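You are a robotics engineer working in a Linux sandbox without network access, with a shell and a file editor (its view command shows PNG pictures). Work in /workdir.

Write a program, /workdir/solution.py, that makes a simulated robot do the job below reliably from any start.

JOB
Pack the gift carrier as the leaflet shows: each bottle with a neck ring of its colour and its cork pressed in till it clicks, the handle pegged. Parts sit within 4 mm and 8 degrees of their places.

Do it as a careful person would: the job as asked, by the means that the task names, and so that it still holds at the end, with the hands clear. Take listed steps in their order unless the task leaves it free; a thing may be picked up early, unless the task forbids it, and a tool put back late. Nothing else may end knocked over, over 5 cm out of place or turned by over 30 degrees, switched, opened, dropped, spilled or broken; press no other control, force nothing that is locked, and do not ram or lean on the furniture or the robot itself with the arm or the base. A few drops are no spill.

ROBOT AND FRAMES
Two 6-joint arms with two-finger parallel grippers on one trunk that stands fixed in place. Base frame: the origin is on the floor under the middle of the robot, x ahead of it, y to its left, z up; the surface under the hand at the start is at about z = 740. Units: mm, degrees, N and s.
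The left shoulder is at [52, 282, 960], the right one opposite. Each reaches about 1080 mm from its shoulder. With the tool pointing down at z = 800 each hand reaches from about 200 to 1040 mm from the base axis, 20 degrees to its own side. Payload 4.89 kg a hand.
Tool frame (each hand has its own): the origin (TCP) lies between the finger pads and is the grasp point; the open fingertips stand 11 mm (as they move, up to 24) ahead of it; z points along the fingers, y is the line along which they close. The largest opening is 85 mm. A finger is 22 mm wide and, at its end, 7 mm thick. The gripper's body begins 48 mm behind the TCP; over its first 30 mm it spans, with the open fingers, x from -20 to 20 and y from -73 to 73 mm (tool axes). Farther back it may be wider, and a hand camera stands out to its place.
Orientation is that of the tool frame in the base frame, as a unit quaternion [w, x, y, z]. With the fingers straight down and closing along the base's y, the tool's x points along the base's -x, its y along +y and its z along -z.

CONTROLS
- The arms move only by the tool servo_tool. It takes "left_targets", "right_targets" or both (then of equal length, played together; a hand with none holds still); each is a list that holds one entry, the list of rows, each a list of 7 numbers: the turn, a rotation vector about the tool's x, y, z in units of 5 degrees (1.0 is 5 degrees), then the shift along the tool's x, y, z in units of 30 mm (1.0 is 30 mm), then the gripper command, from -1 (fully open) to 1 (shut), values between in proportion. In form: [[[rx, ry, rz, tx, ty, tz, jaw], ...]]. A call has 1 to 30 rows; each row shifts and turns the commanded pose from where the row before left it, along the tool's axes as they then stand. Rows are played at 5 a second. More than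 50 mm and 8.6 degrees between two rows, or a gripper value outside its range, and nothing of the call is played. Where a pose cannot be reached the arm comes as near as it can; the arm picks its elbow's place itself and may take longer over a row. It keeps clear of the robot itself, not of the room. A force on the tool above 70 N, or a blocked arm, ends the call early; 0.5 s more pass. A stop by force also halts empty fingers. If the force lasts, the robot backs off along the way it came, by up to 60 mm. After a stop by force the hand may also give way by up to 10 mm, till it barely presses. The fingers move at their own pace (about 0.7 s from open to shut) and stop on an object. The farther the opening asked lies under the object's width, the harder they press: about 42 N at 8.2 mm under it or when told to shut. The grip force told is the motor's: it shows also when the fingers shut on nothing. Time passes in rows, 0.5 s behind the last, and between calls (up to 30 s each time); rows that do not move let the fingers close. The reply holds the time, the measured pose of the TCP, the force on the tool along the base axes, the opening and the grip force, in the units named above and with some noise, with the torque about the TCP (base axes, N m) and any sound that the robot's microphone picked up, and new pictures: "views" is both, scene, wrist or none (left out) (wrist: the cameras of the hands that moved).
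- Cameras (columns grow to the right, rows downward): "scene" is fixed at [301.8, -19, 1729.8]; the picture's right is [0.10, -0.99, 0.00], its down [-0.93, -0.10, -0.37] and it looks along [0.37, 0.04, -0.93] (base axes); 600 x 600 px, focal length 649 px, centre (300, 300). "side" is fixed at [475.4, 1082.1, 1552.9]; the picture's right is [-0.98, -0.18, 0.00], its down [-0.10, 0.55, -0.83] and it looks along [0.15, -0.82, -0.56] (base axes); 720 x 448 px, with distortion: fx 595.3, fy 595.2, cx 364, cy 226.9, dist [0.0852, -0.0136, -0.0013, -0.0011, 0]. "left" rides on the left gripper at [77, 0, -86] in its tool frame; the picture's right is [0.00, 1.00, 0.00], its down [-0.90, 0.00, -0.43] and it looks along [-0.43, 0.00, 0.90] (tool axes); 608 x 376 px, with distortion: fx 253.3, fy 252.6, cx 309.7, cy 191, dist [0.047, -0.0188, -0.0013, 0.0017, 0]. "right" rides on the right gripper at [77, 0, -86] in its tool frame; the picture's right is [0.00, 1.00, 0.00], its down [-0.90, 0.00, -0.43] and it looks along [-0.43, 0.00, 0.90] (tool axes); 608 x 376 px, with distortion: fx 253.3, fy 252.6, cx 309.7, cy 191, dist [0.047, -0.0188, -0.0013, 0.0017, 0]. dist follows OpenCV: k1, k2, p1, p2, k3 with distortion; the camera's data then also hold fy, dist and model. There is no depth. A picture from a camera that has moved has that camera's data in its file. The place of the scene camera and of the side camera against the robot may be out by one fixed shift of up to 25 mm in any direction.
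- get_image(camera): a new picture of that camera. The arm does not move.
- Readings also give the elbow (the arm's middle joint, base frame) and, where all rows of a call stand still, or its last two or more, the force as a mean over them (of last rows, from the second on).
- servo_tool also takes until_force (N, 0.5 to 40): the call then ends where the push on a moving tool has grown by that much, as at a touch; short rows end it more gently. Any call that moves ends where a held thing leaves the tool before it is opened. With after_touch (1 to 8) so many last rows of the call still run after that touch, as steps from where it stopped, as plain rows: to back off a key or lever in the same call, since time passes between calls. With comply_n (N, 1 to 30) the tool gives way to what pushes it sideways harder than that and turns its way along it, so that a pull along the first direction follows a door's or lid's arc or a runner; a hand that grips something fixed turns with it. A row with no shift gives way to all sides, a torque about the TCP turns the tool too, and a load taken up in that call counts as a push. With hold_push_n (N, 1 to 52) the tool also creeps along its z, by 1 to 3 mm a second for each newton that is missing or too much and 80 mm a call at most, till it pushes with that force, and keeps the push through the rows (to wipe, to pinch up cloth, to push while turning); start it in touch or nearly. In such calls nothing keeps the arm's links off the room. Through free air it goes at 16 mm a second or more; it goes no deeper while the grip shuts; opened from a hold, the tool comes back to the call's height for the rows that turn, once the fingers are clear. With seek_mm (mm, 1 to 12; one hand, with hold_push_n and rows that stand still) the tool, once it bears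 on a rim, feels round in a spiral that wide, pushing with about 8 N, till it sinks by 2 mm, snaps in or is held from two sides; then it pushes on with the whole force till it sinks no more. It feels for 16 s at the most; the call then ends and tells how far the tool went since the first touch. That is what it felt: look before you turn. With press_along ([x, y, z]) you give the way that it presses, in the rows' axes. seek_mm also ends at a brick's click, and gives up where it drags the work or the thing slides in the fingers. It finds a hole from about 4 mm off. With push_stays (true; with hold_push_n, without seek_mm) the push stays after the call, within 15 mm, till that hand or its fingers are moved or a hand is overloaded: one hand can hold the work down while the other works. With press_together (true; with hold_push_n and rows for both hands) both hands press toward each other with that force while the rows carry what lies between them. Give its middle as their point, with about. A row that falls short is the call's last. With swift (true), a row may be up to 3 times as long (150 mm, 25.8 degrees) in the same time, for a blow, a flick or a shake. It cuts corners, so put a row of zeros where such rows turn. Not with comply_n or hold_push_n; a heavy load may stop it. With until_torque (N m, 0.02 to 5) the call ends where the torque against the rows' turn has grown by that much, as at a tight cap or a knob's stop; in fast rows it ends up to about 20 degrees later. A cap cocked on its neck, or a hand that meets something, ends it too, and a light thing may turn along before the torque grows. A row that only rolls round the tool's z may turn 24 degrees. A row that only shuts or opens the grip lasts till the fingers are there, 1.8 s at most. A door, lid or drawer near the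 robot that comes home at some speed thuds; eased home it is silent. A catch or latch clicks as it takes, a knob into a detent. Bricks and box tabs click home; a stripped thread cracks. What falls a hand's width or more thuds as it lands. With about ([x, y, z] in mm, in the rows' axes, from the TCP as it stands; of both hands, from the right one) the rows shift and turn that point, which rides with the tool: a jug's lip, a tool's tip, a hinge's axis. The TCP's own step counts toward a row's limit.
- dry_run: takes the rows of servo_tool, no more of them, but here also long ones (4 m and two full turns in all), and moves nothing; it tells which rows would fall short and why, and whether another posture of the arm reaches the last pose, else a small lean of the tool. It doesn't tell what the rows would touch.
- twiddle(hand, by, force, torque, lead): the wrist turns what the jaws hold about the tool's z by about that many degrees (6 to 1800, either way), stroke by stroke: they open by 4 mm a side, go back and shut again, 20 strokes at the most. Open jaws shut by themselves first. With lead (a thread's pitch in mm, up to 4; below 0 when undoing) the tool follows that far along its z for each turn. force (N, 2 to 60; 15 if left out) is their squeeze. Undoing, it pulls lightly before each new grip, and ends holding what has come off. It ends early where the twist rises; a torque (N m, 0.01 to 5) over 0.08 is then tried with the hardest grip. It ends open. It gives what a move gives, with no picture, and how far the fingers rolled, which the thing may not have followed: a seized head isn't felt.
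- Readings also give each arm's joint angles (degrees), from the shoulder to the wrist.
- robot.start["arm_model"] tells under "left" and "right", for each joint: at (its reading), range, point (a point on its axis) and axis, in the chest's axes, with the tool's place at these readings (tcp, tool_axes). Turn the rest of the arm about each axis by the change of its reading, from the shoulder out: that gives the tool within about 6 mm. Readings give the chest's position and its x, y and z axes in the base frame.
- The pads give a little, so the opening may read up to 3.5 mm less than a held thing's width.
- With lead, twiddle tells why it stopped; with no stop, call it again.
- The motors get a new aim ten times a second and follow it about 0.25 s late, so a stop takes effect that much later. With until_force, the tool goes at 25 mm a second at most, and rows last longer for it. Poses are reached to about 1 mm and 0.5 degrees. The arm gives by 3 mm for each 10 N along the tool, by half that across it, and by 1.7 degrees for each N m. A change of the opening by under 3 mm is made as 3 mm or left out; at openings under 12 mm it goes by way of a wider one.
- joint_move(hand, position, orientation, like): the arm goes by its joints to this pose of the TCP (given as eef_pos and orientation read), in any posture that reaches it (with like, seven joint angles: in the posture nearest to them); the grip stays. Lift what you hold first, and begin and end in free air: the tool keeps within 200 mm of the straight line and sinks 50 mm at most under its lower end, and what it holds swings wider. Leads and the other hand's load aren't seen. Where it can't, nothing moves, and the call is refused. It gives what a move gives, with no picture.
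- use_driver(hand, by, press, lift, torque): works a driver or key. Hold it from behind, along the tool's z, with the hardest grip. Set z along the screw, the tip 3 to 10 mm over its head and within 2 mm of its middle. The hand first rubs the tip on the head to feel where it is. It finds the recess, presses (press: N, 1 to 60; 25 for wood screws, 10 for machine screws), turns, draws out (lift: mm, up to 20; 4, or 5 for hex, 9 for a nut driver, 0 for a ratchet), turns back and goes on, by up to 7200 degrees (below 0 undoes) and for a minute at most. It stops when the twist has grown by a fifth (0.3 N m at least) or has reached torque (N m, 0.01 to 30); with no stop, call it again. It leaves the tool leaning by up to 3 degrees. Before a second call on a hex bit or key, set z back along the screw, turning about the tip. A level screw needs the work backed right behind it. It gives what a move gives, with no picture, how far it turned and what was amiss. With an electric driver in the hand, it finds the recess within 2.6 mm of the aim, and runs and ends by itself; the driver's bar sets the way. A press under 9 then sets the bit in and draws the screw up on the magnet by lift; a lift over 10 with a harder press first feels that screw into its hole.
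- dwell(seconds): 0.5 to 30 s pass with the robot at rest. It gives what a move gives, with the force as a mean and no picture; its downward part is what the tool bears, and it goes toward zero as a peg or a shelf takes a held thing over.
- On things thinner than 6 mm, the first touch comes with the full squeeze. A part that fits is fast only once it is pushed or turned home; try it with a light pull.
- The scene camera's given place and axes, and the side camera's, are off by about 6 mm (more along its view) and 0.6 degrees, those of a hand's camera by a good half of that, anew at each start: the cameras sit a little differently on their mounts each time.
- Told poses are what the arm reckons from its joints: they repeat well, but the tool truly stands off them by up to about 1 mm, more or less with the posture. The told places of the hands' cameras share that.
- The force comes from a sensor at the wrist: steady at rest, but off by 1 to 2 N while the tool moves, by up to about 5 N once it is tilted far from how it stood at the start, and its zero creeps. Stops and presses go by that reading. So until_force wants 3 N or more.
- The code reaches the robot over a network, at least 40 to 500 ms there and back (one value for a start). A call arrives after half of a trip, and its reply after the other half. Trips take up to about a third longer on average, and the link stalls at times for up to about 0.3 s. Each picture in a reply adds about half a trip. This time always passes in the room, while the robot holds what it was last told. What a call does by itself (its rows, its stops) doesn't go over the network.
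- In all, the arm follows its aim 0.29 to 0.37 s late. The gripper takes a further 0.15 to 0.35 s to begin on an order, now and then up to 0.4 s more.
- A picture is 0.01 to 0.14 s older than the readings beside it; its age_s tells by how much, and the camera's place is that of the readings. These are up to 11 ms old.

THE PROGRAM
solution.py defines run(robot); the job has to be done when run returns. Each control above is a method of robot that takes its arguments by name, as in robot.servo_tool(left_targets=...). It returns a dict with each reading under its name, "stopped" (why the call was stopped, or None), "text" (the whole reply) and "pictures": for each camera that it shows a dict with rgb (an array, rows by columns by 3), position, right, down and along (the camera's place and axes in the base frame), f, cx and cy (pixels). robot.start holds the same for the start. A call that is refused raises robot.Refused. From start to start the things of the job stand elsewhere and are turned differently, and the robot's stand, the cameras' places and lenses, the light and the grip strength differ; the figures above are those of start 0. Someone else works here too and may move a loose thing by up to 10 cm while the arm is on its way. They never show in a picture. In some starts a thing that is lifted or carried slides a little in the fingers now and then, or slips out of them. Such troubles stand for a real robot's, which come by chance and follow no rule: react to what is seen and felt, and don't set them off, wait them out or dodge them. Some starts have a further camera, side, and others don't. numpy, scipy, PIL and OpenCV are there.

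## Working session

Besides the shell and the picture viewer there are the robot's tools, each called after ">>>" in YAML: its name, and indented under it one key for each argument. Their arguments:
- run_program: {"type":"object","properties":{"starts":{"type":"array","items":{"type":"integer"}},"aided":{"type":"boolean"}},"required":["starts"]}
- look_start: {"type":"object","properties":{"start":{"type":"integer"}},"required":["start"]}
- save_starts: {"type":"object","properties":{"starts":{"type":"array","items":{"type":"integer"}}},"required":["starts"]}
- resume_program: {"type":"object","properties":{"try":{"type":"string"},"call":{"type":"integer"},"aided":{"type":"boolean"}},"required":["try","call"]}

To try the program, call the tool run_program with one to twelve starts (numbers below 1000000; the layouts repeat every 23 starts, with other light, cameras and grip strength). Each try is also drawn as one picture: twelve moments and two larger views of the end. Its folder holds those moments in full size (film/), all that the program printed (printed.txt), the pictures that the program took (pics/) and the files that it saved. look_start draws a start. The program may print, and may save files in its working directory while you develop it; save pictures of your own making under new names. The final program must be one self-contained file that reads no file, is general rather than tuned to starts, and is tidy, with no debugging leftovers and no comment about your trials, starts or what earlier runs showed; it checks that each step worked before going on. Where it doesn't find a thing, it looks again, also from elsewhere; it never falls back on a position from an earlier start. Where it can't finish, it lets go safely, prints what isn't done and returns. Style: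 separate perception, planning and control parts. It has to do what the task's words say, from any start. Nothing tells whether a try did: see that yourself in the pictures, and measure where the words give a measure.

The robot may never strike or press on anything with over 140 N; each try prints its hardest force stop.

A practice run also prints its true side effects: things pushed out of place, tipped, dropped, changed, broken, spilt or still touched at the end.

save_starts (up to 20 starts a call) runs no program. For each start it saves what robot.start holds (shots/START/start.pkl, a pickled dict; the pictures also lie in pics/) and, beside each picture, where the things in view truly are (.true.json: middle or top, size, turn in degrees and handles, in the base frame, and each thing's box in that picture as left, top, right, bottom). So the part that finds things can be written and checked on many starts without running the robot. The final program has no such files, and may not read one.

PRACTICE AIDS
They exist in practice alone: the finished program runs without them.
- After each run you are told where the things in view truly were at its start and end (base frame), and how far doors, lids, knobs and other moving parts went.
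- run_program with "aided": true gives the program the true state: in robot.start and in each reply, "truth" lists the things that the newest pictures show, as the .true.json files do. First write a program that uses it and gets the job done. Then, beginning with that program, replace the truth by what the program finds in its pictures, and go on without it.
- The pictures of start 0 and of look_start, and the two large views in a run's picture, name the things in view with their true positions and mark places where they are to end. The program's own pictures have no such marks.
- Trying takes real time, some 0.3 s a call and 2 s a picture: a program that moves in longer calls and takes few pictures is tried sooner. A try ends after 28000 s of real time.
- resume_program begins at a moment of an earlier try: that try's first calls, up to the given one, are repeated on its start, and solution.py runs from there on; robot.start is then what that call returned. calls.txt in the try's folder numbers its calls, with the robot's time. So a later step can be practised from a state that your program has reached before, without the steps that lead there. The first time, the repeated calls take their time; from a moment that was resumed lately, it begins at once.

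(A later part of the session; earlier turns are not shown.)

```bash
cd /workdir && cat src/a_geometry.py src/b_parts.py
```

```text
"""Packs the gift carrier: two dividers, four bottles with rings and corks, the handle and its pegs.

Parts of this file: geometry, part models, perception, planning, control, and the job itself.
Units are mm, degrees and N. A pose is a 4 x 4 matrix; unless said otherwise it is in the base frame.
"""
import itertools
import re
from dataclasses import dataclass
from functools import cached_property, lru_cache

import cv2
import numpy as np
from scipy import ndimage
from scipy.spatial import ConvexHull
from scipy.spatial.transform import Rotation, Slerp

# ======================================================================================
# Geometry
# ======================================================================================

UP = np.array([0.0, 0.0, 1.0])


def pose(position=(0, 0, 0), rotation=None):
    result = np.eye(4)
    result[:3, 3] = position
    if rotation is not None:
        result[:3, :3] = rotation
    return result


def shift(x=0.0, y=0.0, z=0.0):
    return pose((x, y, z))


def turn(axis, degrees):
    i = "xyz".index(axis)
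    j, k = (i + 1) % 3, (i + 2) % 3
    result = np.eye(4)
    result[j, j] = result[k, k] = np.cos(np.radians(degrees))
    result[k, j] = np.sin(np.radians(degrees))
    result[j, k] = -result[k, j]
    return result


def nudge(six):
    """The pose for a shift (three numbers) and a rotation vector in degrees (three more)."""
    return pose(six[:3], cv2.Rodrigues(np.radians(np.asarray(six[3:6], float)))[0])


def inverse(frame):
    return pose(-frame[:3, :3].T @ frame[:3, 3], frame[:3, :3].T)


def apply(frame, points):
    return np.asarray(points, float) @ frame[:3, :3].T + frame[:3, 3]


def moved(frame, offset):
    return pose(frame[:3, 3] + offset, frame[:3, :3])


def rotation_vector(frame):
    return Rotation.from_matrix(frame[:3, :3]).as_rotvec(degrees=True)


def between(a, b, share):
    """The pose that lies this share of the way from a to b."""
    step = inverse(a) @ b
    return a @ nudge(share * np.concatenate([step[:3, 3], rotation_vector(step)]))


def separation(a, b):
    """Distance and angle between two poses."""
    return np.linalg.norm(a[:3, 3] - b[:3, 3]), np.linalg.norm(rotation_vector(inverse(a) @ b))


def heading(vector):
    return float(np.degrees(np.arctan2(vector[1], vector[0])))


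def wrap(degrees):
    return (degrees + 180.0) % 360.0 - 180.0


def unit(vectors):
    vectors = np.asarray(vectors, float)
    return vectors / np.maximum(np.linalg.norm(vectors, axis=-1, keepdims=True), 1e-9)


def circle(radius, z=0.0, count=24):
    angles = np.linspace(0, 2 * np.pi, count, endpoint=False)
    return np.stack([radius * np.cos(angles), radius * np.sin(angles), np.full(count, z)], axis=1)


class Convex:
    """A convex body, given by its corners."""

    def __init__(self, corners):
        self.corners = np.asarray(corners, float)
        planes = np.unique(ConvexHull(self.corners).equations.round(5), axis=0)
        self.normals, self.offsets = planes[:, :3], planes[:, 3]
        self.middle = (self.corners.min(axis=0) + self.corners.max(axis=0)) / 2
        self.radius = np.linalg.norm(self.corners - self.middle, axis=1).max()

    def distance(self, points):
        """Never more than the true distance; below zero inside."""
        return (points @ self.normals.T + self.offsets).max(axis=-1)

    def hides(self, points, eye, margin=-0.35):
        """Which of the points lie behind the body, grown by the margin, as seen from the eye."""
        at_points = points @ self.normals.T + self.offsets - margin
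        rate = (self.normals @ eye + self.offsets - margin) - at_points
        crossing = -at_points / np.where(np.abs(rate) < 1e-9, 1e-9, rate)
        enter = np.where(rate <= -1e-9, crossing, 0.0).max(axis=1)
        leave = np.where(rate > -1e-9, crossing, 1.0).min(axis=1)
        return np.maximum(enter, 0.0) < np.minimum(leave, 1.0)


def box(xs, ys, zs):
    return Convex(list(itertools.product(xs, ys, zs)))


def lathe(profile, count=16):
    return Convex(np.vstack([circle(radius, z, count) for radius, z in profile]))


def samples_along(lines, spacing, end_gap=1.0):
    """Points and directions along polylines, leaving out their corners."""
    points, directions = [np.zeros((0, 3))], [np.zeros((0, 3))]
    for line in lines:
        line = np.asarray(line, float)
        for a, b in zip(line[:-1], line[1:]):
            span = np.linalg.norm(b - a) - 2 * end_gap
            count = max(1, int(round(span / spacing)))
            steps = end_gap + span * (np.arange(count) + 0.5) / count
            points.append(a + steps[:, None] * unit(b - a))
            directions.append(np.tile(unit(b - a), (count, 1)))
    return np.vstack(points), np.vstack(directions)


def rounded(profile):
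    """A profile of (radius, z) from corners (radius, z, rounding); the rounded corners are right angles."""
    corners, result = np.array(profile, float), []
    for index, (*corner, size) in enumerate(corners):
        back, on = (unit(corners[(index + step) % len(corners), :2] - corner) * size for step in (-1, 1))
        for angle in np.radians(np.linspace(0, 90, 5) if size else [0]):
            result.append(corner + back * (1 - np.sin(angle)) + on * (1 - np.cos(angle)))
    return result


def wall_surface(profile, spacing):
    """A wall round the z axis, in bands up its profile (radius, z): their lower rims, middles and outward normals."""
    corners = np.insert(np.array(profile, float), 1, 0, axis=1)
    joints = np.vstack([np.linspace(a, b, int(np.linalg.norm(b - a) / spacing) + 1, endpoint=False)
                        for a, b in zip(corners[:-1], corners[1:])] + [corners[-1:]])
    steps = np.diff(joints, axis=0)
    spins = Rotation.from_euler("z", np.arange(0, 360, 4)[:, None], degrees=True).as_matrix()
    return [np.einsum("sij,pj->psi", spins, vectors)
            for vectors in (joints[:-1], joints[:-1] + steps / 2, np.cross((0, 1, 0), unit(steps)))]


class Shape:
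    """A rigid thing: opaque convex bodies, solids (if more than those is in the way), and visible edges.

    lines are straight edges; rims (radius, z) and walls (profiles of radius, z) lie round the z axis.
    The walls of a thing of glass show only from the side.
    """

    def __init__(self, bodies, lines=(), rims=(), walls=(), solids=None, spacing=3.0, glass=False):
        self.bodies, self.solids, self.glass = bodies, solids or bodies, glass
        self.corners = np.vstack([body.corners for body in self.solids])
        self.middle = (self.corners.min(axis=0) + self.corners.max(axis=0)) / 2
        self.radius = np.linalg.norm(self.corners - self.middle, axis=1).max()
        self.walls = [wall_surface(profile, spacing) for profile in walls]
        self.points, self.directions = samples_along(lines, spacing)
        for radius, z in rims:
            points = circle(radius, z, max(12, int(2 * np.pi * radius / spacing)))
            self.points = np.vstack([self.points, points])
            self.directions = np.vstack([self.directions, unit(np.cross(UP, points))])

    def hides(self, points, eye, margin=-0.35):
        return np.any([body.hides(points, eye, margin) for body in self.bodies], axis=0)

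    def edges(self, eye):
        """The edge points, and their directions, that can be seen from the eye."""
        points, directions = [self.points], [self.directions]
        for rims, middles, normals in () if self.glass and unit(eye - self.middle)[2] > 0.75 else self.walls:
            facing = ((eye - middles) * normals).sum(axis=2) > 0
            flank, brow = facing != np.roll(facing, 1, axis=1), np.zeros_like(facing)
            brow[1:, ::2] = (facing[1:] != facing[:-1])[:, ::2]
            points += [middles[flank], rims[brow]]
            directions += [unit(np.cross(normals[flank], eye - middles[flank])), unit(np.cross(UP, rims[brow]))]
        points, directions = np.vstack(points), np.vstack(directions)
        seen = ~self.hides(points, eye)
        return points[seen], directions[seen]


# ======================================================================================
# Part models
# ======================================================================================

TABLE = 740.0
DOWN = pose(rotation=np.diag([-1.0, 1.0, -1.0]))
PAD_LENGTH, PAD_HALF_WIDTH, PAD_THICKNESS = 37.5, 11.0, 6.6
CARRIER_FLOOR, CELL, RACK_TOP, BOARD_TOP = 8.0, 25.25, 17.5, 21.0
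SIDES = (-1, 1)


@dataclass(eq=False)
class Hold:
    """Where fingers can take a thing: they close along its y axis onto the points (x, z) of contact, width apart."""
    width: float
    contact: np.ndarray
    steepest: int = 60


@dataclass(eq=False)
class Kind:
    """A kind of thing. Its origin is the middle of its underside, as it sits in the finished carrier.

    tilts are the angles at which it can rest on the table: about its y axis if it is round, else about its x axis.
    """
    name: str
    shape: Shape
    colours: tuple
    holds: tuple = ()
    tilts: tuple = (0,)
    is_round: bool = False

    @property
    def is_small(self):
        return self.shape.radius < 30

    @cached_property
    def rests(self):
        """Its pose at each of the tilts, on a level plane through the origin and with its middle over that."""
        frames = [turn("y" if self.is_round else "x", tilt) @ shift(z=-self.shape.middle[2]) for tilt in self.tilts]
        return [shift(z=-apply(frame, self.shape.corners)[:, 2].min()) @ frame for frame in frames]

    @cached_property
    def symmetries(self):
        return np.array([turn("z", yaw) for yaw in range(0, 360, 15 if self.is_round else 180)])

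    def yaws(self, rest, step):
        """The headings at which it looks different when it rests like this."""
        if abs(rest[2, 2]) < 0.9:
            return np.arange(0.0, 360.0, step)
        return [0.0] if self.is_round else np.arange(-90.0, 90.0, step)


def rectangle(half_x, half_y, z):
    return [(i * half_x, j * half_y, z) for i, j in ((1, 1), (-1, 1), (-1, -1), (1, -1), (1, 1))]


def hole(x, y, z, radius):
    points = circle(radius, z, 10) + (x, y, 0)
    return np.vstack([points, points[:1]])


def grid(xs, zs):
    return np.array(list(itertools.product(xs, zs)), float)


def carrier_shape():
    """The handle runs along x, through the slots in the ears of the two gables."""
    half = [(55, 0), (55, 56), (18, 112), (18, 165), (15, 172), (8, 176)]
    outline = half + [(-y, z) for y, z in reversed(half)]
    bodies, lines = [box((-48, 48), (-48, 48), (0, CARRIER_FLOOR))], []
    for side in SIDES:
        faces = (48 * side, 58 * side)
        bodies += [Convex([(x, k * y, z) for x in faces for k in SIDES for y, z in part])
                   for part in (half[:3], half[3:])]
        bodies += [box(faces, (-18, 18), (110, 152.2)), box((-49, 49), (48 * side, 55 * side), (0, 49.7))]
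        bodies += [box(faces, (8.5 * k, 18 * k), (150, 166)) for k in SIDES]
        lines += [[(faces[0], y, z) for y, z in outline[1:-1]], [(faces[1], y, z) for y, z in outline]]
        lines += [[(x, y, z) for y, z in ((-8.5, 152.2), (8.5, 152.2), (8.5, 165), (-8.5, 165), (-8.5, 152.2))]
                  for x in faces]
        lines += [[(-48, y * side, 49.7), (48, y * side, 49.7)] for y in (48, 55)]
    return Shape(bodies, lines)


def divider_shape(slot_up):
    mouth, closed = (52, 0) if slot_up else (0, 52)
    outline = [(-2.8, 26), (-2.8, mouth), (-47.5, mouth), (-47.5, closed),
               (47.5, closed), (47.5, mouth), (2.8, mouth), (2.8, 26), (-2.8, 26)]
    bodies = [box((2.8 * side, 47.5 * side), (-2.5, 2.5), (0, 52)) for side in SIDES]
    lines = [[(x, 2.5 * side, z) for x, z in outline] for side in SIDES]
    lines += [[(x, -2.5, z), (x, 2.5, z)] for x, z in outline[1:7]]
    return Shape(bodies + [box((-4, 4), (-2.5, 2.5), (26, closed))], lines, spacing=2.0)


def bar_shape():
    corners = [(x * i, y * j, 6 + z * k) for x, y, z in ((73, 8, 6), (81, 6.5, 4.5))
               for i in SIDES for j in SIDES for k in SIDES]
    lines = [[(-73, 8 * j, 6 + 6 * k), (73, 8 * j, 6 + 6 * k)] for j in SIDES for k in SIDES]
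    lines += [[(81 * i, 6.5 * j, 6 + 4.5 * k) for j, k in ((1, 1), (-1, 1), (-1, -1), (1, -1), (1, 1))]
              for i in SIDES]
    return Shape([Convex(corners)], lines + [hole(66 * i, 0, 12, 3.5) for i in SIDES], spacing=2.0)


def ring_shape():
    profile = rounded([(13, 0, 0), (16, 0, 2), (16, 12, 2), (10.3, 12, 1), (10.3, 0, 1), (13, 0, 0)])
    rims = [circle(radius, z, 16) for radius, z in profile[1:-1:2]]
    bodies = [Convex([rim[j] for rim in rims for j in (i - 1, i)]) for i in range(16)]
    return Shape(bodies, walls=[profile], spacing=2.0)


def stopper_shape(shank, tip, neck, head, top, edge):
    """A head of that radius between the heights neck and top, on a shank that tapers to its tip."""
    stem = [(tip - 0.5, 0), (tip, 0), (shank, 4), (shank, neck)]
    cap = rounded([(head - 2.5, neck, 0), (head, neck, edge), (head, top, edge), (head - 2.5, top, 0)])
    return Shape([lathe(stem + [(shank, neck + 1)]), lathe(cap[::2])], walls=[stem, cap], spacing=1.5)


def bottle_shape():
    """The drink inside and the rim of the mouth show; the rest of the glass hardly does."""
    drink = [(19.4, 5), (19.4, 68), (19.1, 73), (18.2, 77.5), (16.5, 81.5), (14, 85)]
    glass = [lathe([(21, 0), (21, 76), (16.5, 86), (9, 91)]), lathe([(9, 89), (9, 120)])]
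    return Shape([lathe(drink)], rims=[(9.2, 90.4), (8.9, 120), (6, 120)], solids=glass, spacing=2.0, glass=True,
                 walls=[[(16, 5)] + drink, [(9, 92), (9, 119)]])


def slab_shape(half_x, half_y, top, marks=()):
    lines = [rectangle(half_x, half_y, z) for z in (0, top)]
    return Shape([box((-half_x, half_x), (-half_y, half_y), (0, top))], lines + list(marks))


def leaflet_shape():
    """A sheet that leans back along x, on a prop."""
    face = [(152, -211, 263), (0, -211, 3), (0, 211, 3), (152, 211, 263)]
    return Shape([Convex(face + [(150, 211 * side, 0) for side in SIDES])], [face], spacing=8.0)


CORK_HOLES = [(x, -22.25) for x in (-75, -25, 25, 75)]
PEG_HOLES = [(x, 25.5) for x in (-25, 25)]
BOARD_MARKS = [hole(x, y, BOARD_TOP, 6.5) for x, y in CORK_HOLES] + [hole(x, y, BOARD_TOP, 3.7) for x, y in PEG_HOLES]
DIVIDER_HOLDS = (Hold(5, grid([x for x in range(-47, 48) if abs(x) > 2], np.arange(0.5, 52))),)


def axis_points(low, high):
    return grid([0], np.arange(low + 0.5, high))


LEAFLET = Kind("leaflet", leaflet_shape(), ("paper",))
CARRIER = Kind("carrier", carrier_shape(), ("light wood",))
BOARD = Kind("board", slab_shape(97.5, 44, BOARD_TOP, BOARD_MARKS), ("light wood",))
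RACK = Kind("rack", slab_shape(58, 38, RACK_TOP), ("wood",))
LOWER_DIVIDER = Kind("slot-up divider", divider_shape(True), ("dark wood",), DIVIDER_HOLDS, (0, 90))
UPPER_DIVIDER = Kind("slot-down divider", divider_shape(False), ("dark wood",), DIVIDER_HOLDS, (0, 90))
DIVIDERS = (LOWER_DIVIDER, UPPER_DIVIDER)
BOTTLE = Kind("bottle", bottle_shape(), ("red", "yellow"), (Hold(18, axis_points(94, 120)), Hold(42, axis_points(30, 62), 120)),
              (0, 90), is_round=True)
RING = Kind("ring", ring_shape(), ("red", "yellow"), (Hold(32, axis_points(0, 12)),), (0, 90), is_round=True)
CORK = Kind("cork", stopper_shape(5.8, 4.5, 14, 12, 26, 2.1), ("dark wood",), (Hold(24, axis_points(14, 26), 150),),
            (0, 64, 90, 180), is_round=True)
BAR = Kind("handle bar", bar_shape(), ("dark wood",), (Hold(16, grid(np.arange(-72.5, 73), np.arange(0.5, 12))),))
PEG = Kind("peg", stopper_shape(3, 1.6, 15, 7, 27.3, 2.0), ("brass",), (Hold(14, axis_points(15, 27), 150),),
           (0, 72, 90, 180), is_round=True)
RACK_SEATS = [shift(0, 22 * side, 6) for side in SIDES]
SPARE_SEATS = {LOWER_DIVIDER: RACK_SEATS, UPPER_DIVIDER: RACK_SEATS,
               CORK: [shift(x, y, BOARD_TOP - 14) for x, y in CORK_HOLES],
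               PEG: [shift(x, y, BOARD_TOP - 15) for x, y in PEG_HOLES]}


def finger_tip(width):
    """How far the fingertips stand ahead of the TCP at this opening."""
    return np.sqrt(57.5 ** 2 - (width / 2 - 5.7) ** 2) - 33.0


@lru_cache(maxsize=None)
def gripper_shape(width):
    """The fingers with their links and the palm, in the tool frame; the lines are the edges of the pads."""
    tip, inner, outer = finger_tip(width), width / 2, width / 2 + PAD_THICKNESS
    heel, front = tip - PAD_LENGTH, PAD_HALF_WIDTH
    elbow = np.array([62 + 0.15 * width, -61 - 0.27 * width])
    plates = [(front, [(inner, tip), (outer, tip), (inner, heel), (outer, heel)]),
              (9, [(outer, tip - 5), (inner + 12.5, tip - 7), (inner + 12.5, heel - 4), (outer, heel - 4)]),
              (19.5, [(inner, heel), (inner + 13, heel), (4, -75), (22, -85)]),
              (14, [(inner + 12, heel), (inner + 30, heel - 4), elbow, elbow - (2, 10), (40, -95), (25, -70)])]
    bodies = [Convex([(k * x, side * y, z) for k in SIDES for y, z in outline])
              for x, outline in plates for side in SIDES]
    bodies.append(Convex([(k * 20, side * y, z) for k in SIDES for side in SIDES
                          for y, z in ((18, -48), (42, -80), (42, -104))]))
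    lines = [[(front, inner + 1.5, tip - 3), (front, inner + 1.5, heel + 1.5)],
             [(front, outer, tip - 1), (front, outer, heel + 1.5)],
             [(front, inner + 1.5, heel), (front, outer, heel)],
             [(8, inner, tip + 0.1), (-8, inner, tip + 0.1)],
             [(-front, inner + 0.1, tip - 4), (-front, inner + 0.1, heel + 1.5)]]
    return Shape(bodies, [np.array(line) * (1, side, 1) for line in lines for side in SIDES], spacing=1.0)


HAND_FITTINGS = [box((-57, -30), (-17, 17), (-121, -83)), box((63, 102), (-15, 15), (-118, -83)),
                 Convex([(x, 14 * side, z) for side in SIDES for x, z in ((36, -118), (36, -132), (72, -100), (78, -115))]),
                 lathe([(38, -102), (38, -150)]), lathe([(48, -150), (48, -200)])]


@dataclass(eq=False)
class Thing:
    """A thing in the scene. Its seat is its pose on its holder (a thing or a hand), else in the base frame.

    seat_below is a holder and a seat on it, into which it may have fallen when it slipped out of the fingers.
    width is its width between the fingers that took it last; tries counts the attempts to leave it since.
    A cork is secured once it has clicked, the bar once it is centred.
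    """
    kind: Kind
    colour: str
    seat: np.ndarray = None
    holder: object = None
    last_pose: np.ndarray = None
    seat_below: tuple = None
    width: float = 0.0
    tries: int = 0
    is_secured: bool = False

    @property
    def is_found(self):
        return self.seat is not None and (not isinstance(self.holder, Thing) or self.holder.is_found)

    @property
    def is_packed(self):
        return isinstance(self.holder, Thing) and (self.holder.kind is CARRIER or self.holder.is_packed)

    @property
    def is_home(self):
        return self.is_packed and (self.is_secured or self.kind not in (CORK, BAR))

    @property
    def pose(self):
        return self.seat if self.holder is None else self.holder.pose @ self.seat

    @property
    def middle(self):
        return apply(self.pose, self.kind.shape.middle)

    def put(self, frame, holder=None):
        self.holder = holder
        self.seat = frame if holder is None else inverse(holder.pose) @ frame

    def turn_as_before(self):
        """Of the poses in which it looks alike, takes the one that is nearest to its last."""
        if self.last_pose is not None and self.kind is not BOARD and not self.kind.is_round:
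            self.put(min(self.pose @ self.kind.symmetries, key=lambda frame: separation(self.last_pose, frame)[1]))

    def __str__(self):
        return f"{self.colour} {self.kind.name}" if len(self.kind.colours) > 1 else self.kind.name
```

```bash
cd /workdir && sed -n 1,330p src/c_perception.py
```

```text
# ======================================================================================
# Perception
# ======================================================================================

CAMERA_MOUNT = shift(77, 0, -86) @ turn("y", -25.5) @ turn("z", 90)

# Least warmth (log red over blue, against the table's) and range of hue (0 yellow to 1 red).
COLOURS = {"yellow": (0.5, -0.3, 0.34), "brass": (0.5, 0.05, 0.48), "light wood": (0.5, 0.27, 0.56),
           "dark wood": (0.36, 0.42, 0.76), "wood": (0.4, 0.27, 0.76), "red": (0.28, 0.72, 1.8),
           "paper": (0.17, -0.2, 1.0)}

# How far a pose may be off before it is fitted: shifts along and turns about x, y and z.
AT_REST = (1.5, 1.5, 0.3, 0.05, 0.05, 1.5)
ON_TABLE = (8, 8, 0.3, 0.05, 0.05, 8)
ON_TABLE_WIDE = (22, 22, 0.3, 0.05, 0.05, 16)
FALLEN = (4, 1.5, 1.5, 0.3, 0.3, 0.5)
HELD = (0.6, 0.3, 0.3, 0.15, 0.3, 0.15)
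SLID = (7, 0.3, 8, 0.15, 8, 0.15)
HELD_FROM_ASIDE = (2, 0.3, 2, 0.15, 0.7, 0.15)
SLID_FROM_ASIDE = (12, 0.3, 20, 0.15, 18, 0.15)
PLAY = {BOTTLE: (2, 2, 0.15, 0.2, 0.2, 0.1), RING: (2.5, 2.5, 0.5, 0.3, 0.3, 0.1), BAR: (8, 0.4, 0.3, 0.1, 0.1, 0.2)}
LEAST_PLAY = (0.8, 0.8, 0.3, 0.3, 0.1, 0.3)


class Camera:
    """A hand camera: its lens, and its true place on the tool as far as it is known."""

    def __init__(self, picture):
        self.mount = CAMERA_MOUNT
        self.focal = np.array([picture["f"], picture.get("fy", picture["f"])], float)
        self.centre = np.array([picture["cx"], picture["cy"]], float) - 0.5
        self.size = picture["rgb"].shape[1::-1]
        matrix = np.array([[self.focal[0], 0, self.centre[0]], [0, self.focal[1], self.centre[1]], [0, 0, 1]])
        distortion = np.array(picture.get("dist", np.zeros(5)), float)
        self.maps = cv2.initUndistortRectifyMap(matrix, distortion, None, matrix, self.size, cv2.CV_32FC1)
        self.outside = np.any([(m < 1) | (m > size - 2) for m, size in zip(self.maps, self.size)], axis=0)

    def pixels(self, points):
        return points[..., :2] / np.maximum(points[..., 2:], 1.0) * self.focal + self.centre

    def silhouette(self, bodies, frame):
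        """The pixels that these bodies cover when they have this pose in the camera's frame."""
        mask = np.zeros(self.size[::-1], np.uint8)
        for body in bodies:
            corners = apply(frame, body.corners)
            front, back = corners[corners[:, 2] > 15], corners[corners[:, 2] <= 15]
            if len(front):
                way = back[None] - front[:, None]
                cuts = front[:, None] + way * (15 - front[:, None, 2:]) / way[..., 2:]
                outline = np.round(4 * self.pixels(np.vstack([front, cuts.reshape(-1, 3)]))).astype(np.int32)
                cv2.fillConvexPoly(mask, cv2.convexHull(outline), 1, shift=2)
        return mask > 0


def grown(mask, pixels):
    disc = cv2.getStructuringElement(cv2.MORPH_ELLIPSE, (2 * pixels + 1, 2 * pixels + 1))
    return cv2.dilate(mask.astype(np.uint8), disc) > 0


class View:
    """One picture of a hand camera, freed of distortion, with the tool's pose and opening."""

    def __init__(self, camera, rgb, tool, width):
        self.camera, self.tool, self.gripper = camera, tool, gripper_shape(round(min(width, 86.0), 1))
        straight = cv2.remap(rgb.astype(np.float32), *camera.maps, cv2.INTER_CUBIC, borderMode=cv2.BORDER_REPLICATE)
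        self.image = cv2.GaussianBlur(straight, (0, 0), 0.7).clip(0)
        self.last_evidence = {}

    @property
    def pose(self):
        return self.tool @ self.camera.mount

    def project(self, points):
        return self.camera.pixels(apply(inverse(self.pose), points))

    def silhouette(self, things):
        masks = [self.camera.silhouette(thing.kind.shape.bodies, inverse(self.pose) @ thing.pose) for thing in things]
        return np.any(masks, axis=0) if masks else np.zeros_like(self.camera.outside)

    @cached_property
    def blind(self):
        fingers = self.camera.silhouette(self.gripper.bodies, inverse(self.camera.mount))
        return grown(fingers, 4) | self.camera.outside

    def free(self, things):
        """The pixels that neither the fingers nor these things take up."""
        return ~(self.blind | grown(self.silhouette(things), 2))

    @cached_property
    def tones(self):
        """Warmth, hue and brightness of each pixel, measured against the table, which is the coolest large thing."""
        logs = np.log(self.image + 8)
        warmth = logs[..., 0] - logs[..., 2]
        table = ~self.blind & (warmth < np.percentile(warmth[~self.blind], 10) + 0.2)
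        logs = logs - np.median(logs[table], axis=0)
        warmth = logs[..., 0] - logs[..., 2]
        return warmth, (logs[..., 0] - logs[..., 1]) / np.maximum(warmth, 0.1), logs[..., 1]

    def evidence(self, colour):
        """Per pixel: 1 where it has this colour, -1 where it is bare table, a little below 0 elsewhere."""
        if colour not in self.last_evidence:
            warmth, hue, brightness = self.tones
            least, low, high = COLOURS[colour]
            match = np.clip((warmth - least) / 0.16 + 0.5, 0, 1) * (hue > low) * (hue < high)
            if colour == "paper":
                match = match * (brightness > -0.5) * (warmth < 0.75)
            bare = np.clip((0.28 - warmth) / 0.12, 0, 1)
            self.last_evidence = {colour: (match - (1 - match) * (0.3 + 0.7 * bare)).astype(np.float32)}
        return self.last_evidence[colour]

    def in_line(self, thing, others):
        """Those of the others that lie near the line of sight to the thing, before or behind it."""
        eye = self.pose[:3, 3]
        sight = unit(thing.middle - eye)
        return [other for other in others if other is not thing and np.linalg.norm(np.cross(other.middle - eye, sight))
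                < other.kind.shape.radius + thing.kind.shape.radius + 8]

    def edges(self, thing, others):
        """The edge points of the thing that nothing hides, with their directions and their share of all."""
        frame, eye = thing.pose, self.pose[:3, 3]
        points, directions = thing.kind.shape.edges(apply(inverse(frame), eye))
        points, directions = apply(frame, points), directions @ frame[:3, :3].T
        pixels = self.project(points)
        seen = np.all((pixels > 6) & (pixels < np.array(self.camera.size) - 7), axis=1)
        blockers = [(other.kind.shape, other.pose, -0.35) for other in self.in_line(thing, others)]
        for shape, place, margin in [(self.gripper, self.tool, 1.0)] + blockers:
            local = inverse(place)
            seen[seen] = ~shape.hides(apply(local, points[seen]), apply(local, eye), margin)
        return points[seen], directions[seen], seen.sum() / max(len(seen), 1)

    @cached_property
    def gradients(self):
        return [cv2.Sobel(self.image, -1, *order) / 8 for order in ((1, 0), (0, 1))]

    def contrast(self, pixels, along):
        """From 0 to 1: how clear an edge that runs along these directions the picture has at these pixels."""
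        right, down = (cv2.remap(gradient, pixels.astype(np.float32), None, cv2.INTER_LINEAR)
                       for gradient in self.gradients)
        across, lengthwise = (np.linalg.norm(right * x[:, None] + down * y[:, None], axis=-1)
                              for x, y in ((-along[:, 1], along[:, 0]), along.T))
        strength = (across - lengthwise).clip(0)
        return strength / (strength + 8)

    def match(self, points, directions, reach):
        """For edge points in the camera's frame: the nearest edge in the picture, its normal and its weight."""
        start = self.camera.pixels(points)
        along = self.camera.pixels(points + 0.5 * directions) - start
        long_enough, along = np.linalg.norm(along, axis=1) > 0.04, unit(along)
        normals = along[:, ::-1] * (-1, 1)
        steps = np.arange(-reach - 1, reach + 1.01, 0.25)
        profile = 0
        for beside in (-1, 0, 1):
            spots = ((start + beside * along)[:, None] + steps[:, None] * normals[:, None]).astype(np.float32)
            profile = profile + cv2.remap(self.image, spots, None, cv2.INTER_CUBIC, borderMode=cv2.BORDER_REPLICATE) / 3
        slope = np.linalg.norm(profile[:, 4:] - profile[:, :-4], axis=2)
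        before, here, after, steps = slope[:, :-4], slope[:, 2:-2], slope[:, 4:], steps[4:-4]
        peaks = here * ((here >= slope[:, 1:-3]) & (here > slope[:, 3:-1]) & (here > 4))
        best = np.arange(len(points)), np.argmax(np.sqrt(peaks) * np.exp(-0.5 * (steps / reach) ** 2), axis=1)
        bend = np.minimum(before[best] - 2 * here[best] + after[best], -1e-6)
        offsets = steps[best[1]] + np.clip(0.25 * (before[best] - after[best]) / bend, -0.3, 0.3)
        return start + offsets[:, None] * normals, normals, np.minimum(peaks[best] / 16, 1) * long_enough


# ---- Fitting models to the edges in pictures ----

@dataclass
class Sighting:
    """Edge points seen in a view. place(values) is their frame in the camera's; it depends on these unknowns."""
    view: View
    points: np.ndarray
    directions: np.ndarray
    place: object
    unknowns: list

    def match(self, values, reach):
        frame = self.place(values)
        self.targets, self.normals, self.weights = self.view.match(
            apply(frame, self.points), self.directions @ frame[:3, :3].T, reach)

    def pixels(self, values):
        return self.view.camera.pixels(apply(self.place(values), self.points))

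    def errors(self, values):
        return ((self.pixels(values) - self.targets) * self.normals).sum(axis=1)

    def contrast(self, changes):
        """The contrast summed over the edge points, for each of these changes of their frame."""
        frame, camera, every = self.place(np.zeros(6)), self.view.camera, len(self.points) // 120 + 1
        points, frames = self.points[::every], (frame @ changes).astype(np.float32)
        steps = camera.pixels(apply(frame, points + self.directions[::every])) - camera.pixels(apply(frame, points))
        pixels = camera.pixels(points.astype(np.float32) @ frames[:, :3, :3].swapaxes(1, 2) + frames[:, None, :3, 3])
        lengths = every * np.linalg.norm(steps, axis=1)
        return self.view.contrast(pixels, unit(steps).astype(np.float32)) @ lengths, lengths.sum()


def support(sightings, values):
    """How well the edge points lie on edges of the pictures, from 0 to 1."""
    shares = [np.zeros(3)]
    for sighting in sightings:
        sighting.match(values, 2.0)
        shares.append(sighting.weights * np.exp(-(sighting.errors(values) / 0.8) ** 2))
    return float(np.concatenate(shares).mean())


def adjust(sightings, sigmas, reaches, start=None):
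    """Robust least squares over the unknowns; the edges are sought anew within each of the reaches (pixels)."""
    sigmas = np.asarray(sigmas, float)
    values = np.zeros(len(sigmas)) if start is None else np.array(start, float)
    for reach in reaches:
        slopes = []
        for sighting in sightings:
            sighting.match(values, reach)
            errors = sighting.errors(values)
            trials = values + 0.01 * np.eye(len(values))[sighting.unknowns]
            slopes.append(np.stack([(sighting.errors(trial) - errors) / 0.01 for trial in trials], axis=1))
        for _ in range(3):
            normal, gradient = np.diag(sigmas ** -2), values / sigmas ** 2
            for sighting, slope in zip(sightings, slopes):
                errors = sighting.errors(values)
                weights = sighting.weights / (1 + (3 * errors / reach) ** 2) ** 2
                normal[np.ix_(sighting.unknowns, sighting.unknowns)] += slope.T @ (slope * weights[:, None])
                gradient[sighting.unknowns] += slope.T @ (weights * errors)
            values = values - np.linalg.solve(normal, gradient)
    return values


def scan(sightings, sigmas):
    """Tries a grid of shifts and turns within the sigmas. Returns the one that lays the points best on edges."""
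    rates = np.max([[np.linalg.norm(sighting.pixels(trial) - sighting.pixels(0 * trial), axis=1).mean()
                     for trial in np.eye(6)] for sighting in sightings], axis=0) + 1e-3
    step = 0.7
    while np.prod(2 * (sigmas * rates // step) + 1) > 5000:
        step *= 1.1
    trials = np.array(list(itertools.product(*[np.arange(-count, count + 1) for count in sigmas * rates // step])))
    trials *= step / rates
    changes = np.tile(np.eye(4), (len(trials), 1, 1))
    changes[:, :3, :3], changes[:, :3, 3] = Rotation.from_rotvec(trials[:, 3:], degrees=True).as_matrix(), trials[:, :3]
    contrasts, lengths = zip(*[sighting.contrast(changes) for sighting in sightings])
    return trials[np.argmax(sum(contrasts) / sum(lengths) - 0.02 * ((trials / sigmas) ** 2).sum(axis=1))]


def fit(group, views, others, sigmas, axes=None):
    """Moves the first thing of a group, which holds the others, onto its edges. Returns the support."""
    thing = group[0]
    pivot = pose(thing.middle) if axes is None else axes
    sightings = []
    for view, member in itertools.product(views, group):
        points, directions, _ = view.edges(member, others + group)
        if len(points) >= 4:
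            sightings.append(Sighting(view, apply(inverse(pivot), points), directions @ pivot[:3, :3],
                                      lambda values, seen=inverse(view.pose) @ pivot: seen @ nudge(values), list(range(6))))
    if not sightings:
        return 0.0
    values = adjust(sightings, sigmas, (2, 1.5, 1.5), scan(sightings, np.array(sigmas)))
    thing.put(pivot @ nudge(values) @ inverse(pivot) @ thing.pose, thing.holder)
    return support(sightings, values)


def finger_sighting(view, first):
    """The edges of the pads, for the six unknowns of the camera's mount from this one on."""
    shape, mount = view.gripper, view.camera.mount
    return Sighting(view, shape.points, shape.directions,
                    lambda values: inverse(mount @ nudge(values[first:first + 6])), list(range(first, first + 6)))


def seat_camera(views):
    """Finds roughly where a camera sits on its tool, from the fingers in its pictures."""
    sightings = [finger_sighting(view, 0) for view in views]
    starts = itertools.product(range(-8, 9, 2), range(-8, 9, 2), range(-12, 13, 4), [0], [0], [0])
    results = [adjust(sightings, (6, 6, 9, 0.01, 0.01, 0.01), (4, 2), start) for start in starts]
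    camera = views[0].camera
    camera.mount = camera.mount @ nudge(max(results, key=lambda values: support(sightings, values)))


def calibrate(views, marks, things):
    """Refines the cameras' mounts and the poses of the marks, which are things on the table, all together."""
    cameras = list(dict.fromkeys(view.camera for view in views))
    sigmas = [1.5, 1.5, 1.5, 0.5, 0.5, 0.5] * len(cameras) + list(ON_TABLE) * len(marks)
    sightings = []
    for view in views:
        own, jitter = 6 * cameras.index(view.camera), len(sigmas)
        sigmas += [0.4, 0.4, 0.4, 0.04, 0.04, 0.04]
        sightings.append(finger_sighting(view, own))
        for index, mark in enumerate(marks, len(cameras)):
            points, directions, _ = view.edges(mark, things)
            blocks = [slice(first, first + 6) for first in (own, jitter, 6 * index)]

            def place(values, eye=view.pose, middle=pose(mark.middle), blocks=blocks):
                return inverse(eye @ nudge(values[blocks[0]] + values[blocks[1]])) @ middle @ nudge(values[blocks[2]])

            if len(points) >= 20:
                unknowns = [i for block in blocks for i in range(block.start, block.stop)]
                sightings.append(Sighting(view, points - mark.middle, directions, place, unknowns))
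    values = adjust(sightings, sigmas, (4, 3, 2, 1.5, 1.5)).reshape(-1, 6)
    for camera, change in zip(cameras, values):
        camera.mount = camera.mount @ nudge(change)
    for mark, change in zip(marks, values[len(cameras):]):
        mark.put(pose(mark.middle) @ nudge(change) @ pose(-mark.middle) @ mark.pose)


# ---- Finding things by colour and outline ----

def coloured_bodies(kind):
    """The bodies that show the kind's colour: the shank of a cork does not."""
    return kind.shape.bodies[1:] if kind is CORK else kind.shape.bodies


def cross_sections(group, cell):
    """Level cuts through a group that stands at the origin, as (height, picture with rows along y)."""
    placed = [(body, member.pose) for member in group for body in coloured_bodies(member.kind)]
    corners = np.vstack([apply(frame, body.corners) for body, frame in placed])
    half = int(np.hypot(corners[:, 0], corners[:, 1]).max() / cell) + 6
    xs, ys = np.meshgrid(*[cell * np.arange(-half, half + 1)] * 2)
    low, high = corners[:, 2].min(), corners[:, 2].max()
    for share in (0.1, 0.9) if high - low < 15 else (0.05, 0.25, 0.55, 0.85):
        points = np.stack([xs, ys, np.full(xs.shape, low + share * (high - low))], axis=-1)
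        distance = np.min([body.distance(apply(inverse(frame), points)) for body, frame in placed], axis=0)
        yield points[0, 0, 2], np.clip(0.5 - distance / cell, 0, 1).astype(np.float32)


def level_grid(xs, ys, z):
    return np.stack(np.broadcast_arrays(*np.meshgrid(xs, ys), z), axis=-1)


def table_grid(cell):
    """Points at table height over all the area that the hands can work in, in rows along y."""
    return level_grid(np.arange(150, 1250, cell), np.arange(-750, 750, cell), TABLE)
```

```bash
cd /workdir && sed -n 331,623p src/c_perception.py
```

```text
def fused(views, pictures, masks, points):
    """What the pictures, one for each view, show at these points on average; only where the masks allow."""
    total = sum(cv2.remap(np.dstack([picture * mask, mask]).astype(np.float32),
                          view.project(points).astype(np.float32), None, cv2.INTER_LINEAR)
                for view, picture, mask in zip(views, pictures, masks))
    return total[..., 0] / (total[..., 1] + 0.3)


def table_top(views):
    """The room over the table, as a body: the hull of the largest bare patch."""
    points = table_grid(5.0)
    bare = fused(views, [view.tones[0] < 0.15 for view in views], [~view.blind for view in views], points) > 0.4
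    labels = ndimage.label(ndimage.binary_opening(bare, iterations=2))[0]
    patch = points[labels == 1 + np.argmax(np.bincount(labels[bare], minlength=2)[1:])]
    outline = patch[ConvexHull(patch[:, :2]).vertices]
    return Convex(np.vstack([outline - 500 * UP, outline + 500 * UP]))


def likely_poses(group, views, known, table, count):
    """The poses on the table at which the group's cross sections match the colours seen best."""
    thing, rest = group[0], group[0].pose
    radius = thing.kind.shape.radius
    cell = 2.0 if thing.kind.is_small else 2.5 if radius < 150 else 6.0
    points, layers = table_grid(cell), []
    pictures, masks = [view.evidence(thing.colour) for view in views], [view.free(known) for view in views]
    for height, section in cross_sections(group, cell):
        band = cv2.dilate(section, cv2.getStructuringElement(cv2.MORPH_ELLIPSE, (9, 9))) - section
        layers.append((fused(views, pictures, masks, points + height * UP),
                       section / section.sum() - 0.5 * band / band.sum()))
    best, best_yaw = np.full(points.shape[:2], -np.inf), np.zeros(points.shape[:2])
    for yaw in thing.kind.yaws(rest, np.clip(300 / radius, 4, 20)):
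        score = 0
        for seen, kernel in layers:
            spin = cv2.getRotationMatrix2D(((len(kernel) - 1) / 2,) * 2, -yaw, 1)
            score = score + cv2.filter2D(seen, -1, cv2.warpAffine(kernel, spin, kernel.shape),
                                         borderType=cv2.BORDER_CONSTANT) / len(layers)
        best_yaw[score > best] = yaw
        best = np.maximum(best, score)
    peaks = (best == ndimage.maximum_filter(best, int(radius / cell) | 1)) & (best > 0.1)
    peaks[peaks] = table.distance(points[peaks]) < -15 - radius / 4
    order = np.argsort(-best[peaks])[:count]
    return [pose(point) @ turn("z", yaw) @ rest for point, yaw in zip(points[peaks][order], best_yaw[peaks][order])]


def agreement(group, views, others):
    """How well the group's outline fits its colour in the pictures (0 to 1), and in how many it shows."""
    total, seen = 0.0, 0.0
    for view in views:
        inside = np.any([view.camera.silhouette(coloured_bodies(member.kind), inverse(view.pose) @ member.pose)
                         for member in group], axis=0)
        if inside.any():
            free = view.free([other for other in view.in_line(group[0], others) if other not in group])
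            band = grown(inside, 5) & ~grown(view.silhouette(group), 1) & free
            evidence = view.evidence(group[0].colour)
            share = (inside & free).sum() / inside.sum()
            if share > 0.2 and band.any():
                total += share * ((evidence[inside & free].mean() + 1) / 2 - evidence[band].clip(0).mean())
                seen += share
    return total / max(seen, 1e-6), seen


@dataclass
class Finding:
    """A fitted pose: the support that its edges have, how well its colour agrees, and in how many views it shows."""
    pose: np.ndarray
    edges: float
    colour: float
    seen: float

    @property
    def merit(self):
        return self.colour + 0.6 * self.edges if self.seen else 1.7 * self.edges


# ---- The scene ----

INVENTORY = [(LEAFLET, 1), (CARRIER, 1), (BOARD, 1), (RACK, 1), (BOTTLE, 2), (BAR, 1), (RING, 2), (CORK, 4), (PEG, 2)]
LEAST_AGREEMENT, LEAST_SUPPORT, SURE_MERIT = 0.42, 0.42, 1.0
LEAST_GAIN, SURE_GAIN, LEAST_ODDNESS = 0.15, 0.3, 0.1


class Scene:
    """All the things of the job, and the means to find them and to keep their poses true.

    shunned holds arms and tool poses with which steps have failed.
    """

    def __init__(self):
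        self.inventory = [Thing(kind, colour) for kind, count in INVENTORY for colour in kind.colours
                          for _ in range(count)]
        self.carrier, self.rack, self.board = (self.of(kind)[0] for kind in (CARRIER, RACK, BOARD))
        self.table, self.shunned = None, []
        self.inventory += [Thing(kind, "dark wood", seat, self.rack)
                           for kind, seat in zip(DIVIDERS, RACK_SEATS)]

    @property
    def things(self):
        return [thing for thing in self.inventory if thing.is_found]

    @property
    def missing(self):
        return [thing for thing in self.inventory if thing.seat is None]

    def of(self, kind):
        return [thing for thing in self.inventory if thing.kind is kind]

    def without(self, *left_out):
        return [thing for thing in self.things if thing not in left_out]

    def group(self, thing):
        """The thing with the dividers that stand in it."""
        return [thing] + [other for other in self.inventory if other.holder is thing is self.rack]

    def forget(self, thing):
        thing.last_pose, thing.seat, thing.holder = thing.pose, None, None

    def try_pose(self, thing, frame, views, sigmas):
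        """Fits a thing on the table from this pose on. Returns the outcome."""
        thing.put(frame)
        if thing.kind.is_round and abs(frame[2, 2]) > 0.9:
            sigmas = sigmas[:5] + (0.05,)
        edges = fit(self.group(thing), views, self.things, sigmas)
        return Finding(thing.pose, edges, *agreement(self.group(thing), views, self.things))

    def best_pose(self, thing, frame, views):
        """The best fit on the table near this pose; in doubt it seeks wider, and tries how else the thing can lie."""
        findings = [self.try_pose(thing, frame, views, ON_TABLE)]
        if findings[0].merit < SURE_MERIT:
            findings.append(self.try_pose(thing, frame, views, ON_TABLE_WIDE))
        best = max(findings, key=lambda finding: finding.merit)
        if thing.kind is BOARD or thing.kind in DIVIDERS and abs(frame[2, 2]) < 0.9:
            middle = apply(best.pose, thing.kind.shape.middle)
            findings.append(self.try_pose(thing, pose(middle) @ turn("z", 180) @ pose(-middle) @ best.pose, views, ON_TABLE))
        elif thing.kind.is_small and best.colour > 0.25:
            findings += self.other_rests(thing, best, views)
        return max(findings, key=lambda finding: finding.merit + 0.07 * (abs(finding.pose[2, 2] - frame[2, 2]) < 0.1))

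    def other_rests(self, thing, found, views):
        """Fits of a small part that rests otherwise than found. One view can't tell on which end it stands."""
        is_standing, is_single = abs(found.pose[2, 2]) > 0.9, len(views) == 1
        rests = thing.kind.rests
        if is_standing and (found.colour > 0.7 if is_single else found.edges > 0.6):
            rests = [rest for rest in rests if not is_single and rest[2, 2] * found.pose[2, 2] < -0.9]
        spot = shift(*apply(found.pose, thing.kind.shape.middle)[:2], TABLE) @ turn("z", heading(found.pose[:3, 1]) - 90)
        near = sorted(views, key=lambda view: np.linalg.norm(view.pose[:3, 3] - spot[:3, 3]))[:4]
        rough = [self.try_pose(thing, spot @ turn("z", yaw) @ rest, near, ON_TABLE[:5] + (16,))
                 for rest in rests for yaw in thing.kind.yaws(rest, 30)]
        return [self.try_pose(thing, finding.pose, views, ON_TABLE)
                for finding in sorted(rough, key=lambda finding: -finding.merit)[:3]]

    def find_in_seat(self, thing, views):
        """Looks whether a part that has slipped out of the fingers sits in the seat that was below it."""
        if thing.seat_below:
            thing.holder, thing.seat = thing.seat_below
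            views = [view for view in views if thing.is_found and self.shows(thing, view)]
            if views and self.fit_in_seat(thing, views, FALLEN) > LEAST_SUPPORT:
                thing.seat_below = None
            else:
                thing.holder = thing.seat = None
        return thing.is_found

    def find_on_board(self, thing, views):
        """Looks for a small part where the top of the board is least like its wood; how it lies stays open."""
        spots = level_grid(np.arange(-92, 93, 2.0), np.arange(-38, 39, 2.0), BOARD_TOP)
        points, masks = apply(self.board.pose, spots), [view.free(self.without(self.board)) for view in views]
        tones = np.dstack([fused(views, pictures, masks, points) for pictures in zip(*(view.tones for view in views))])
        oddness = np.linalg.norm(tones - np.median(tones, axis=(0, 1)), axis=-1)
        for mark in BOARD_MARKS:
            middle = mark[1:].mean(axis=0)
            oddness[np.linalg.norm(spots - middle, axis=-1) < np.linalg.norm(mark[0] - middle) + 3] = 0
        oddness = ndimage.gaussian_filter(oddness, 3, mode="constant")
        if oddness.max() > LEAST_ODDNESS:
            thing.put(pose(points.reshape(-1, 3)[oddness.argmax()]))
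        return thing.is_found

    def search(self, views, wanted):
        """Looks in the views for these things, in their order."""
        wanted = [thing for thing in wanted if not self.find_in_seat(thing, views)]
        for _, alike in itertools.groupby(wanted, lambda thing: (thing.kind, thing.colour)):
            alike, known, frames = list(alike), self.things, []
            first = alike[0]
            for rest in first.kind.rests:
                if abs(rest[2, 2]) > 0.9 or not first.kind.is_small:
                    first.put(rest)
                    frames += [frame for frame in likely_poses(self.group(first), views, known, self.table, len(alike) + 1)
                               if not first.kind.is_small or all(separation(frame, other)[0] > 30 for other in frames)]
            findings = [self.best_pose(first, frame, views) for frame in frames]
            first.seat = None
            for finding in sorted(findings, key=lambda finding: -finding.merit):
                if alike:
                    alike[0].put(finding.pose)
                    colour, seen = agreement(self.group(alike[0]), views, self.things)
                    if colour > LEAST_AGREEMENT and seen > 0.7:
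                        alike.pop(0).turn_as_before()
                    else:
                        alike[0].seat = None

    def first_survey(self, views):
        """Calibrates the cameras on the fingers, the carrier and the board, and finds everything else."""
        for camera in dict.fromkeys(view.camera for view in views):
            seat_camera([view for view in views if view.camera is camera][:2])
        self.table = table_top(views)
        self.search(views, [thing for thing in self.missing if thing.kind in (LEAFLET, CARRIER, BOARD)])
        marks = [thing for thing in self.things if thing.kind in (CARRIER, BOARD)]
        for _ in range(2):
            calibrate(views, marks, self.things)
        self.search(views, self.missing)

    def tell_dividers_apart(self, views):
        """Decides which of the dividers in the rack has its slot upward."""
        dividers, merits = self.group(self.rack)[1:], []
        for seats in (RACK_SEATS, RACK_SEATS[::-1]):
            for divider, seat in zip(dividers, seats):
                divider.seat = seat
            edges = sum(fit([divider], views, self.things, (1.5, 1.5, 0.15, 0.3, 0.3, 0.5)) for divider in dividers)
            merits.append((edges, [divider.seat for divider in dividers]))
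        for divider, seat in zip(dividers, max(merits, key=lambda merit: merit[0])[1]):
            divider.seat = seat

    def shows(self, thing, view):
        """Whether enough of the thing lies open to the view to tell where it is."""
        points, _, share = view.edges(thing, self.things)
        return share > 0.3 or thing is self.carrier and len(points) > 80

    def locate(self, thing, view):
        """Fits a thing that stands on the table anew. Returns whether it is still there."""
        thing.last_pose = thing.pose
        if not self.shows(thing, view):
            return True
        unmoved = self.try_pose(thing, thing.last_pose, [view], AT_REST)
        finding, least = self.best_pose(thing, thing.last_pose, [view]), LEAST_AGREEMENT
        if finding.merit < unmoved.merit + 0.04:
            finding, least = unmoved, LEAST_AGREEMENT / 2
        is_there = finding.edges > LEAST_SUPPORT or finding.colour > least and thing is not self.carrier
        thing.put(finding.pose if is_there else thing.last_pose)
        return is_there

    def refit(self, thing, view):
        """Fits a thing anew, after what it sits in. Returns whether that which stands on the table is still there."""
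        if thing.holder is None:
            return self.locate(thing, view)
        is_there = self.refit(thing.holder, view)
        if is_there and self.shows(thing, view):
            self.fit_in_seat(thing, [view])
        return is_there

    def fit_in_seat(self, thing, views, play=None):
        play = play or (LEAST_PLAY if thing.is_secured else PLAY.get(thing.kind, LEAST_PLAY))
        return fit([thing], views, self.things, play, thing.pose @ pose(thing.kind.shape.middle))

    def is_astray(self, thing, view):
        """Whether the view shows plainly that the thing is not in its seat."""
        return view.edges(thing, self.things)[2] > 0.6 and self.fit_in_seat(thing, [view]) < 0.17

    def review(self, view):
        """Forgets the place of each thing on the table that this view shows to be gone."""
        for thing in self.things:
            if thing.holder is None and thing.kind is not LEAFLET:
                colour, seen = agreement(self.group(thing), [view], self.things)
                near = np.linalg.norm(thing.middle - view.pose[:3, 3]) < 420
                if near and seen > 0.8 and colour < 0.2 and not self.locate(thing, view):
                    self.forget(thing)

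    def fit_in_hand(self, thing, view):
        """Finds how a thing sits between the fingers. Returns whether it seems to have slid.

        A change of size alone is no proof of that, since a dim rim makes a thing look smaller.
        """
        if not self.shows(thing, view):
            return False
        pads = view.tool @ shift(z=finger_tip(thing.width) - 6)
        steady = fit([thing], [view], self.things, HELD, pads)
        seat, before = thing.seat, apply(thing.pose, thing.kind.shape.corners)
        gain = fit([thing], [view], self.things, SLID, pads) - steady
        across = np.cross(apply(thing.pose, thing.kind.shape.corners) - before, unit(before - view.pose[:3, 3]))
        gain *= np.linalg.norm(across, axis=1).max() > 1.8
        if gain < SURE_GAIN:
            thing.seat = seat
        return gain > (LEAST_GAIN if thing.tries < 2 else SURE_GAIN)

    def fit_from_both_hands(self, thing, views):
        """The same with a view of the other hand too, which shows the plane that a thing can slide in."""
        hand, seat, before = thing.holder, thing.seat, apply(thing.pose, thing.kind.shape.corners)
        others = self.things + [Thing(Kind("hand", gripper_shape(round(hand.width, 1)), ()), "black", hand.pose)]
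        pads = hand.pose @ shift(z=finger_tip(thing.width) - 6)
        steady, _, _, slid = (fit([thing], views, others, sigmas, pads)
                              for sigmas in (HELD_FROM_ASIDE, SLID_FROM_ASIDE, SLID, HELD_FROM_ASIDE))
        way = np.linalg.norm(apply(thing.pose, thing.kind.shape.corners) - before, axis=1).max()
        if slid > max(steady + (-0.03 if way > 3 else 0.08), 0.3):
            return True
        thing.seat = seat
        return False
```

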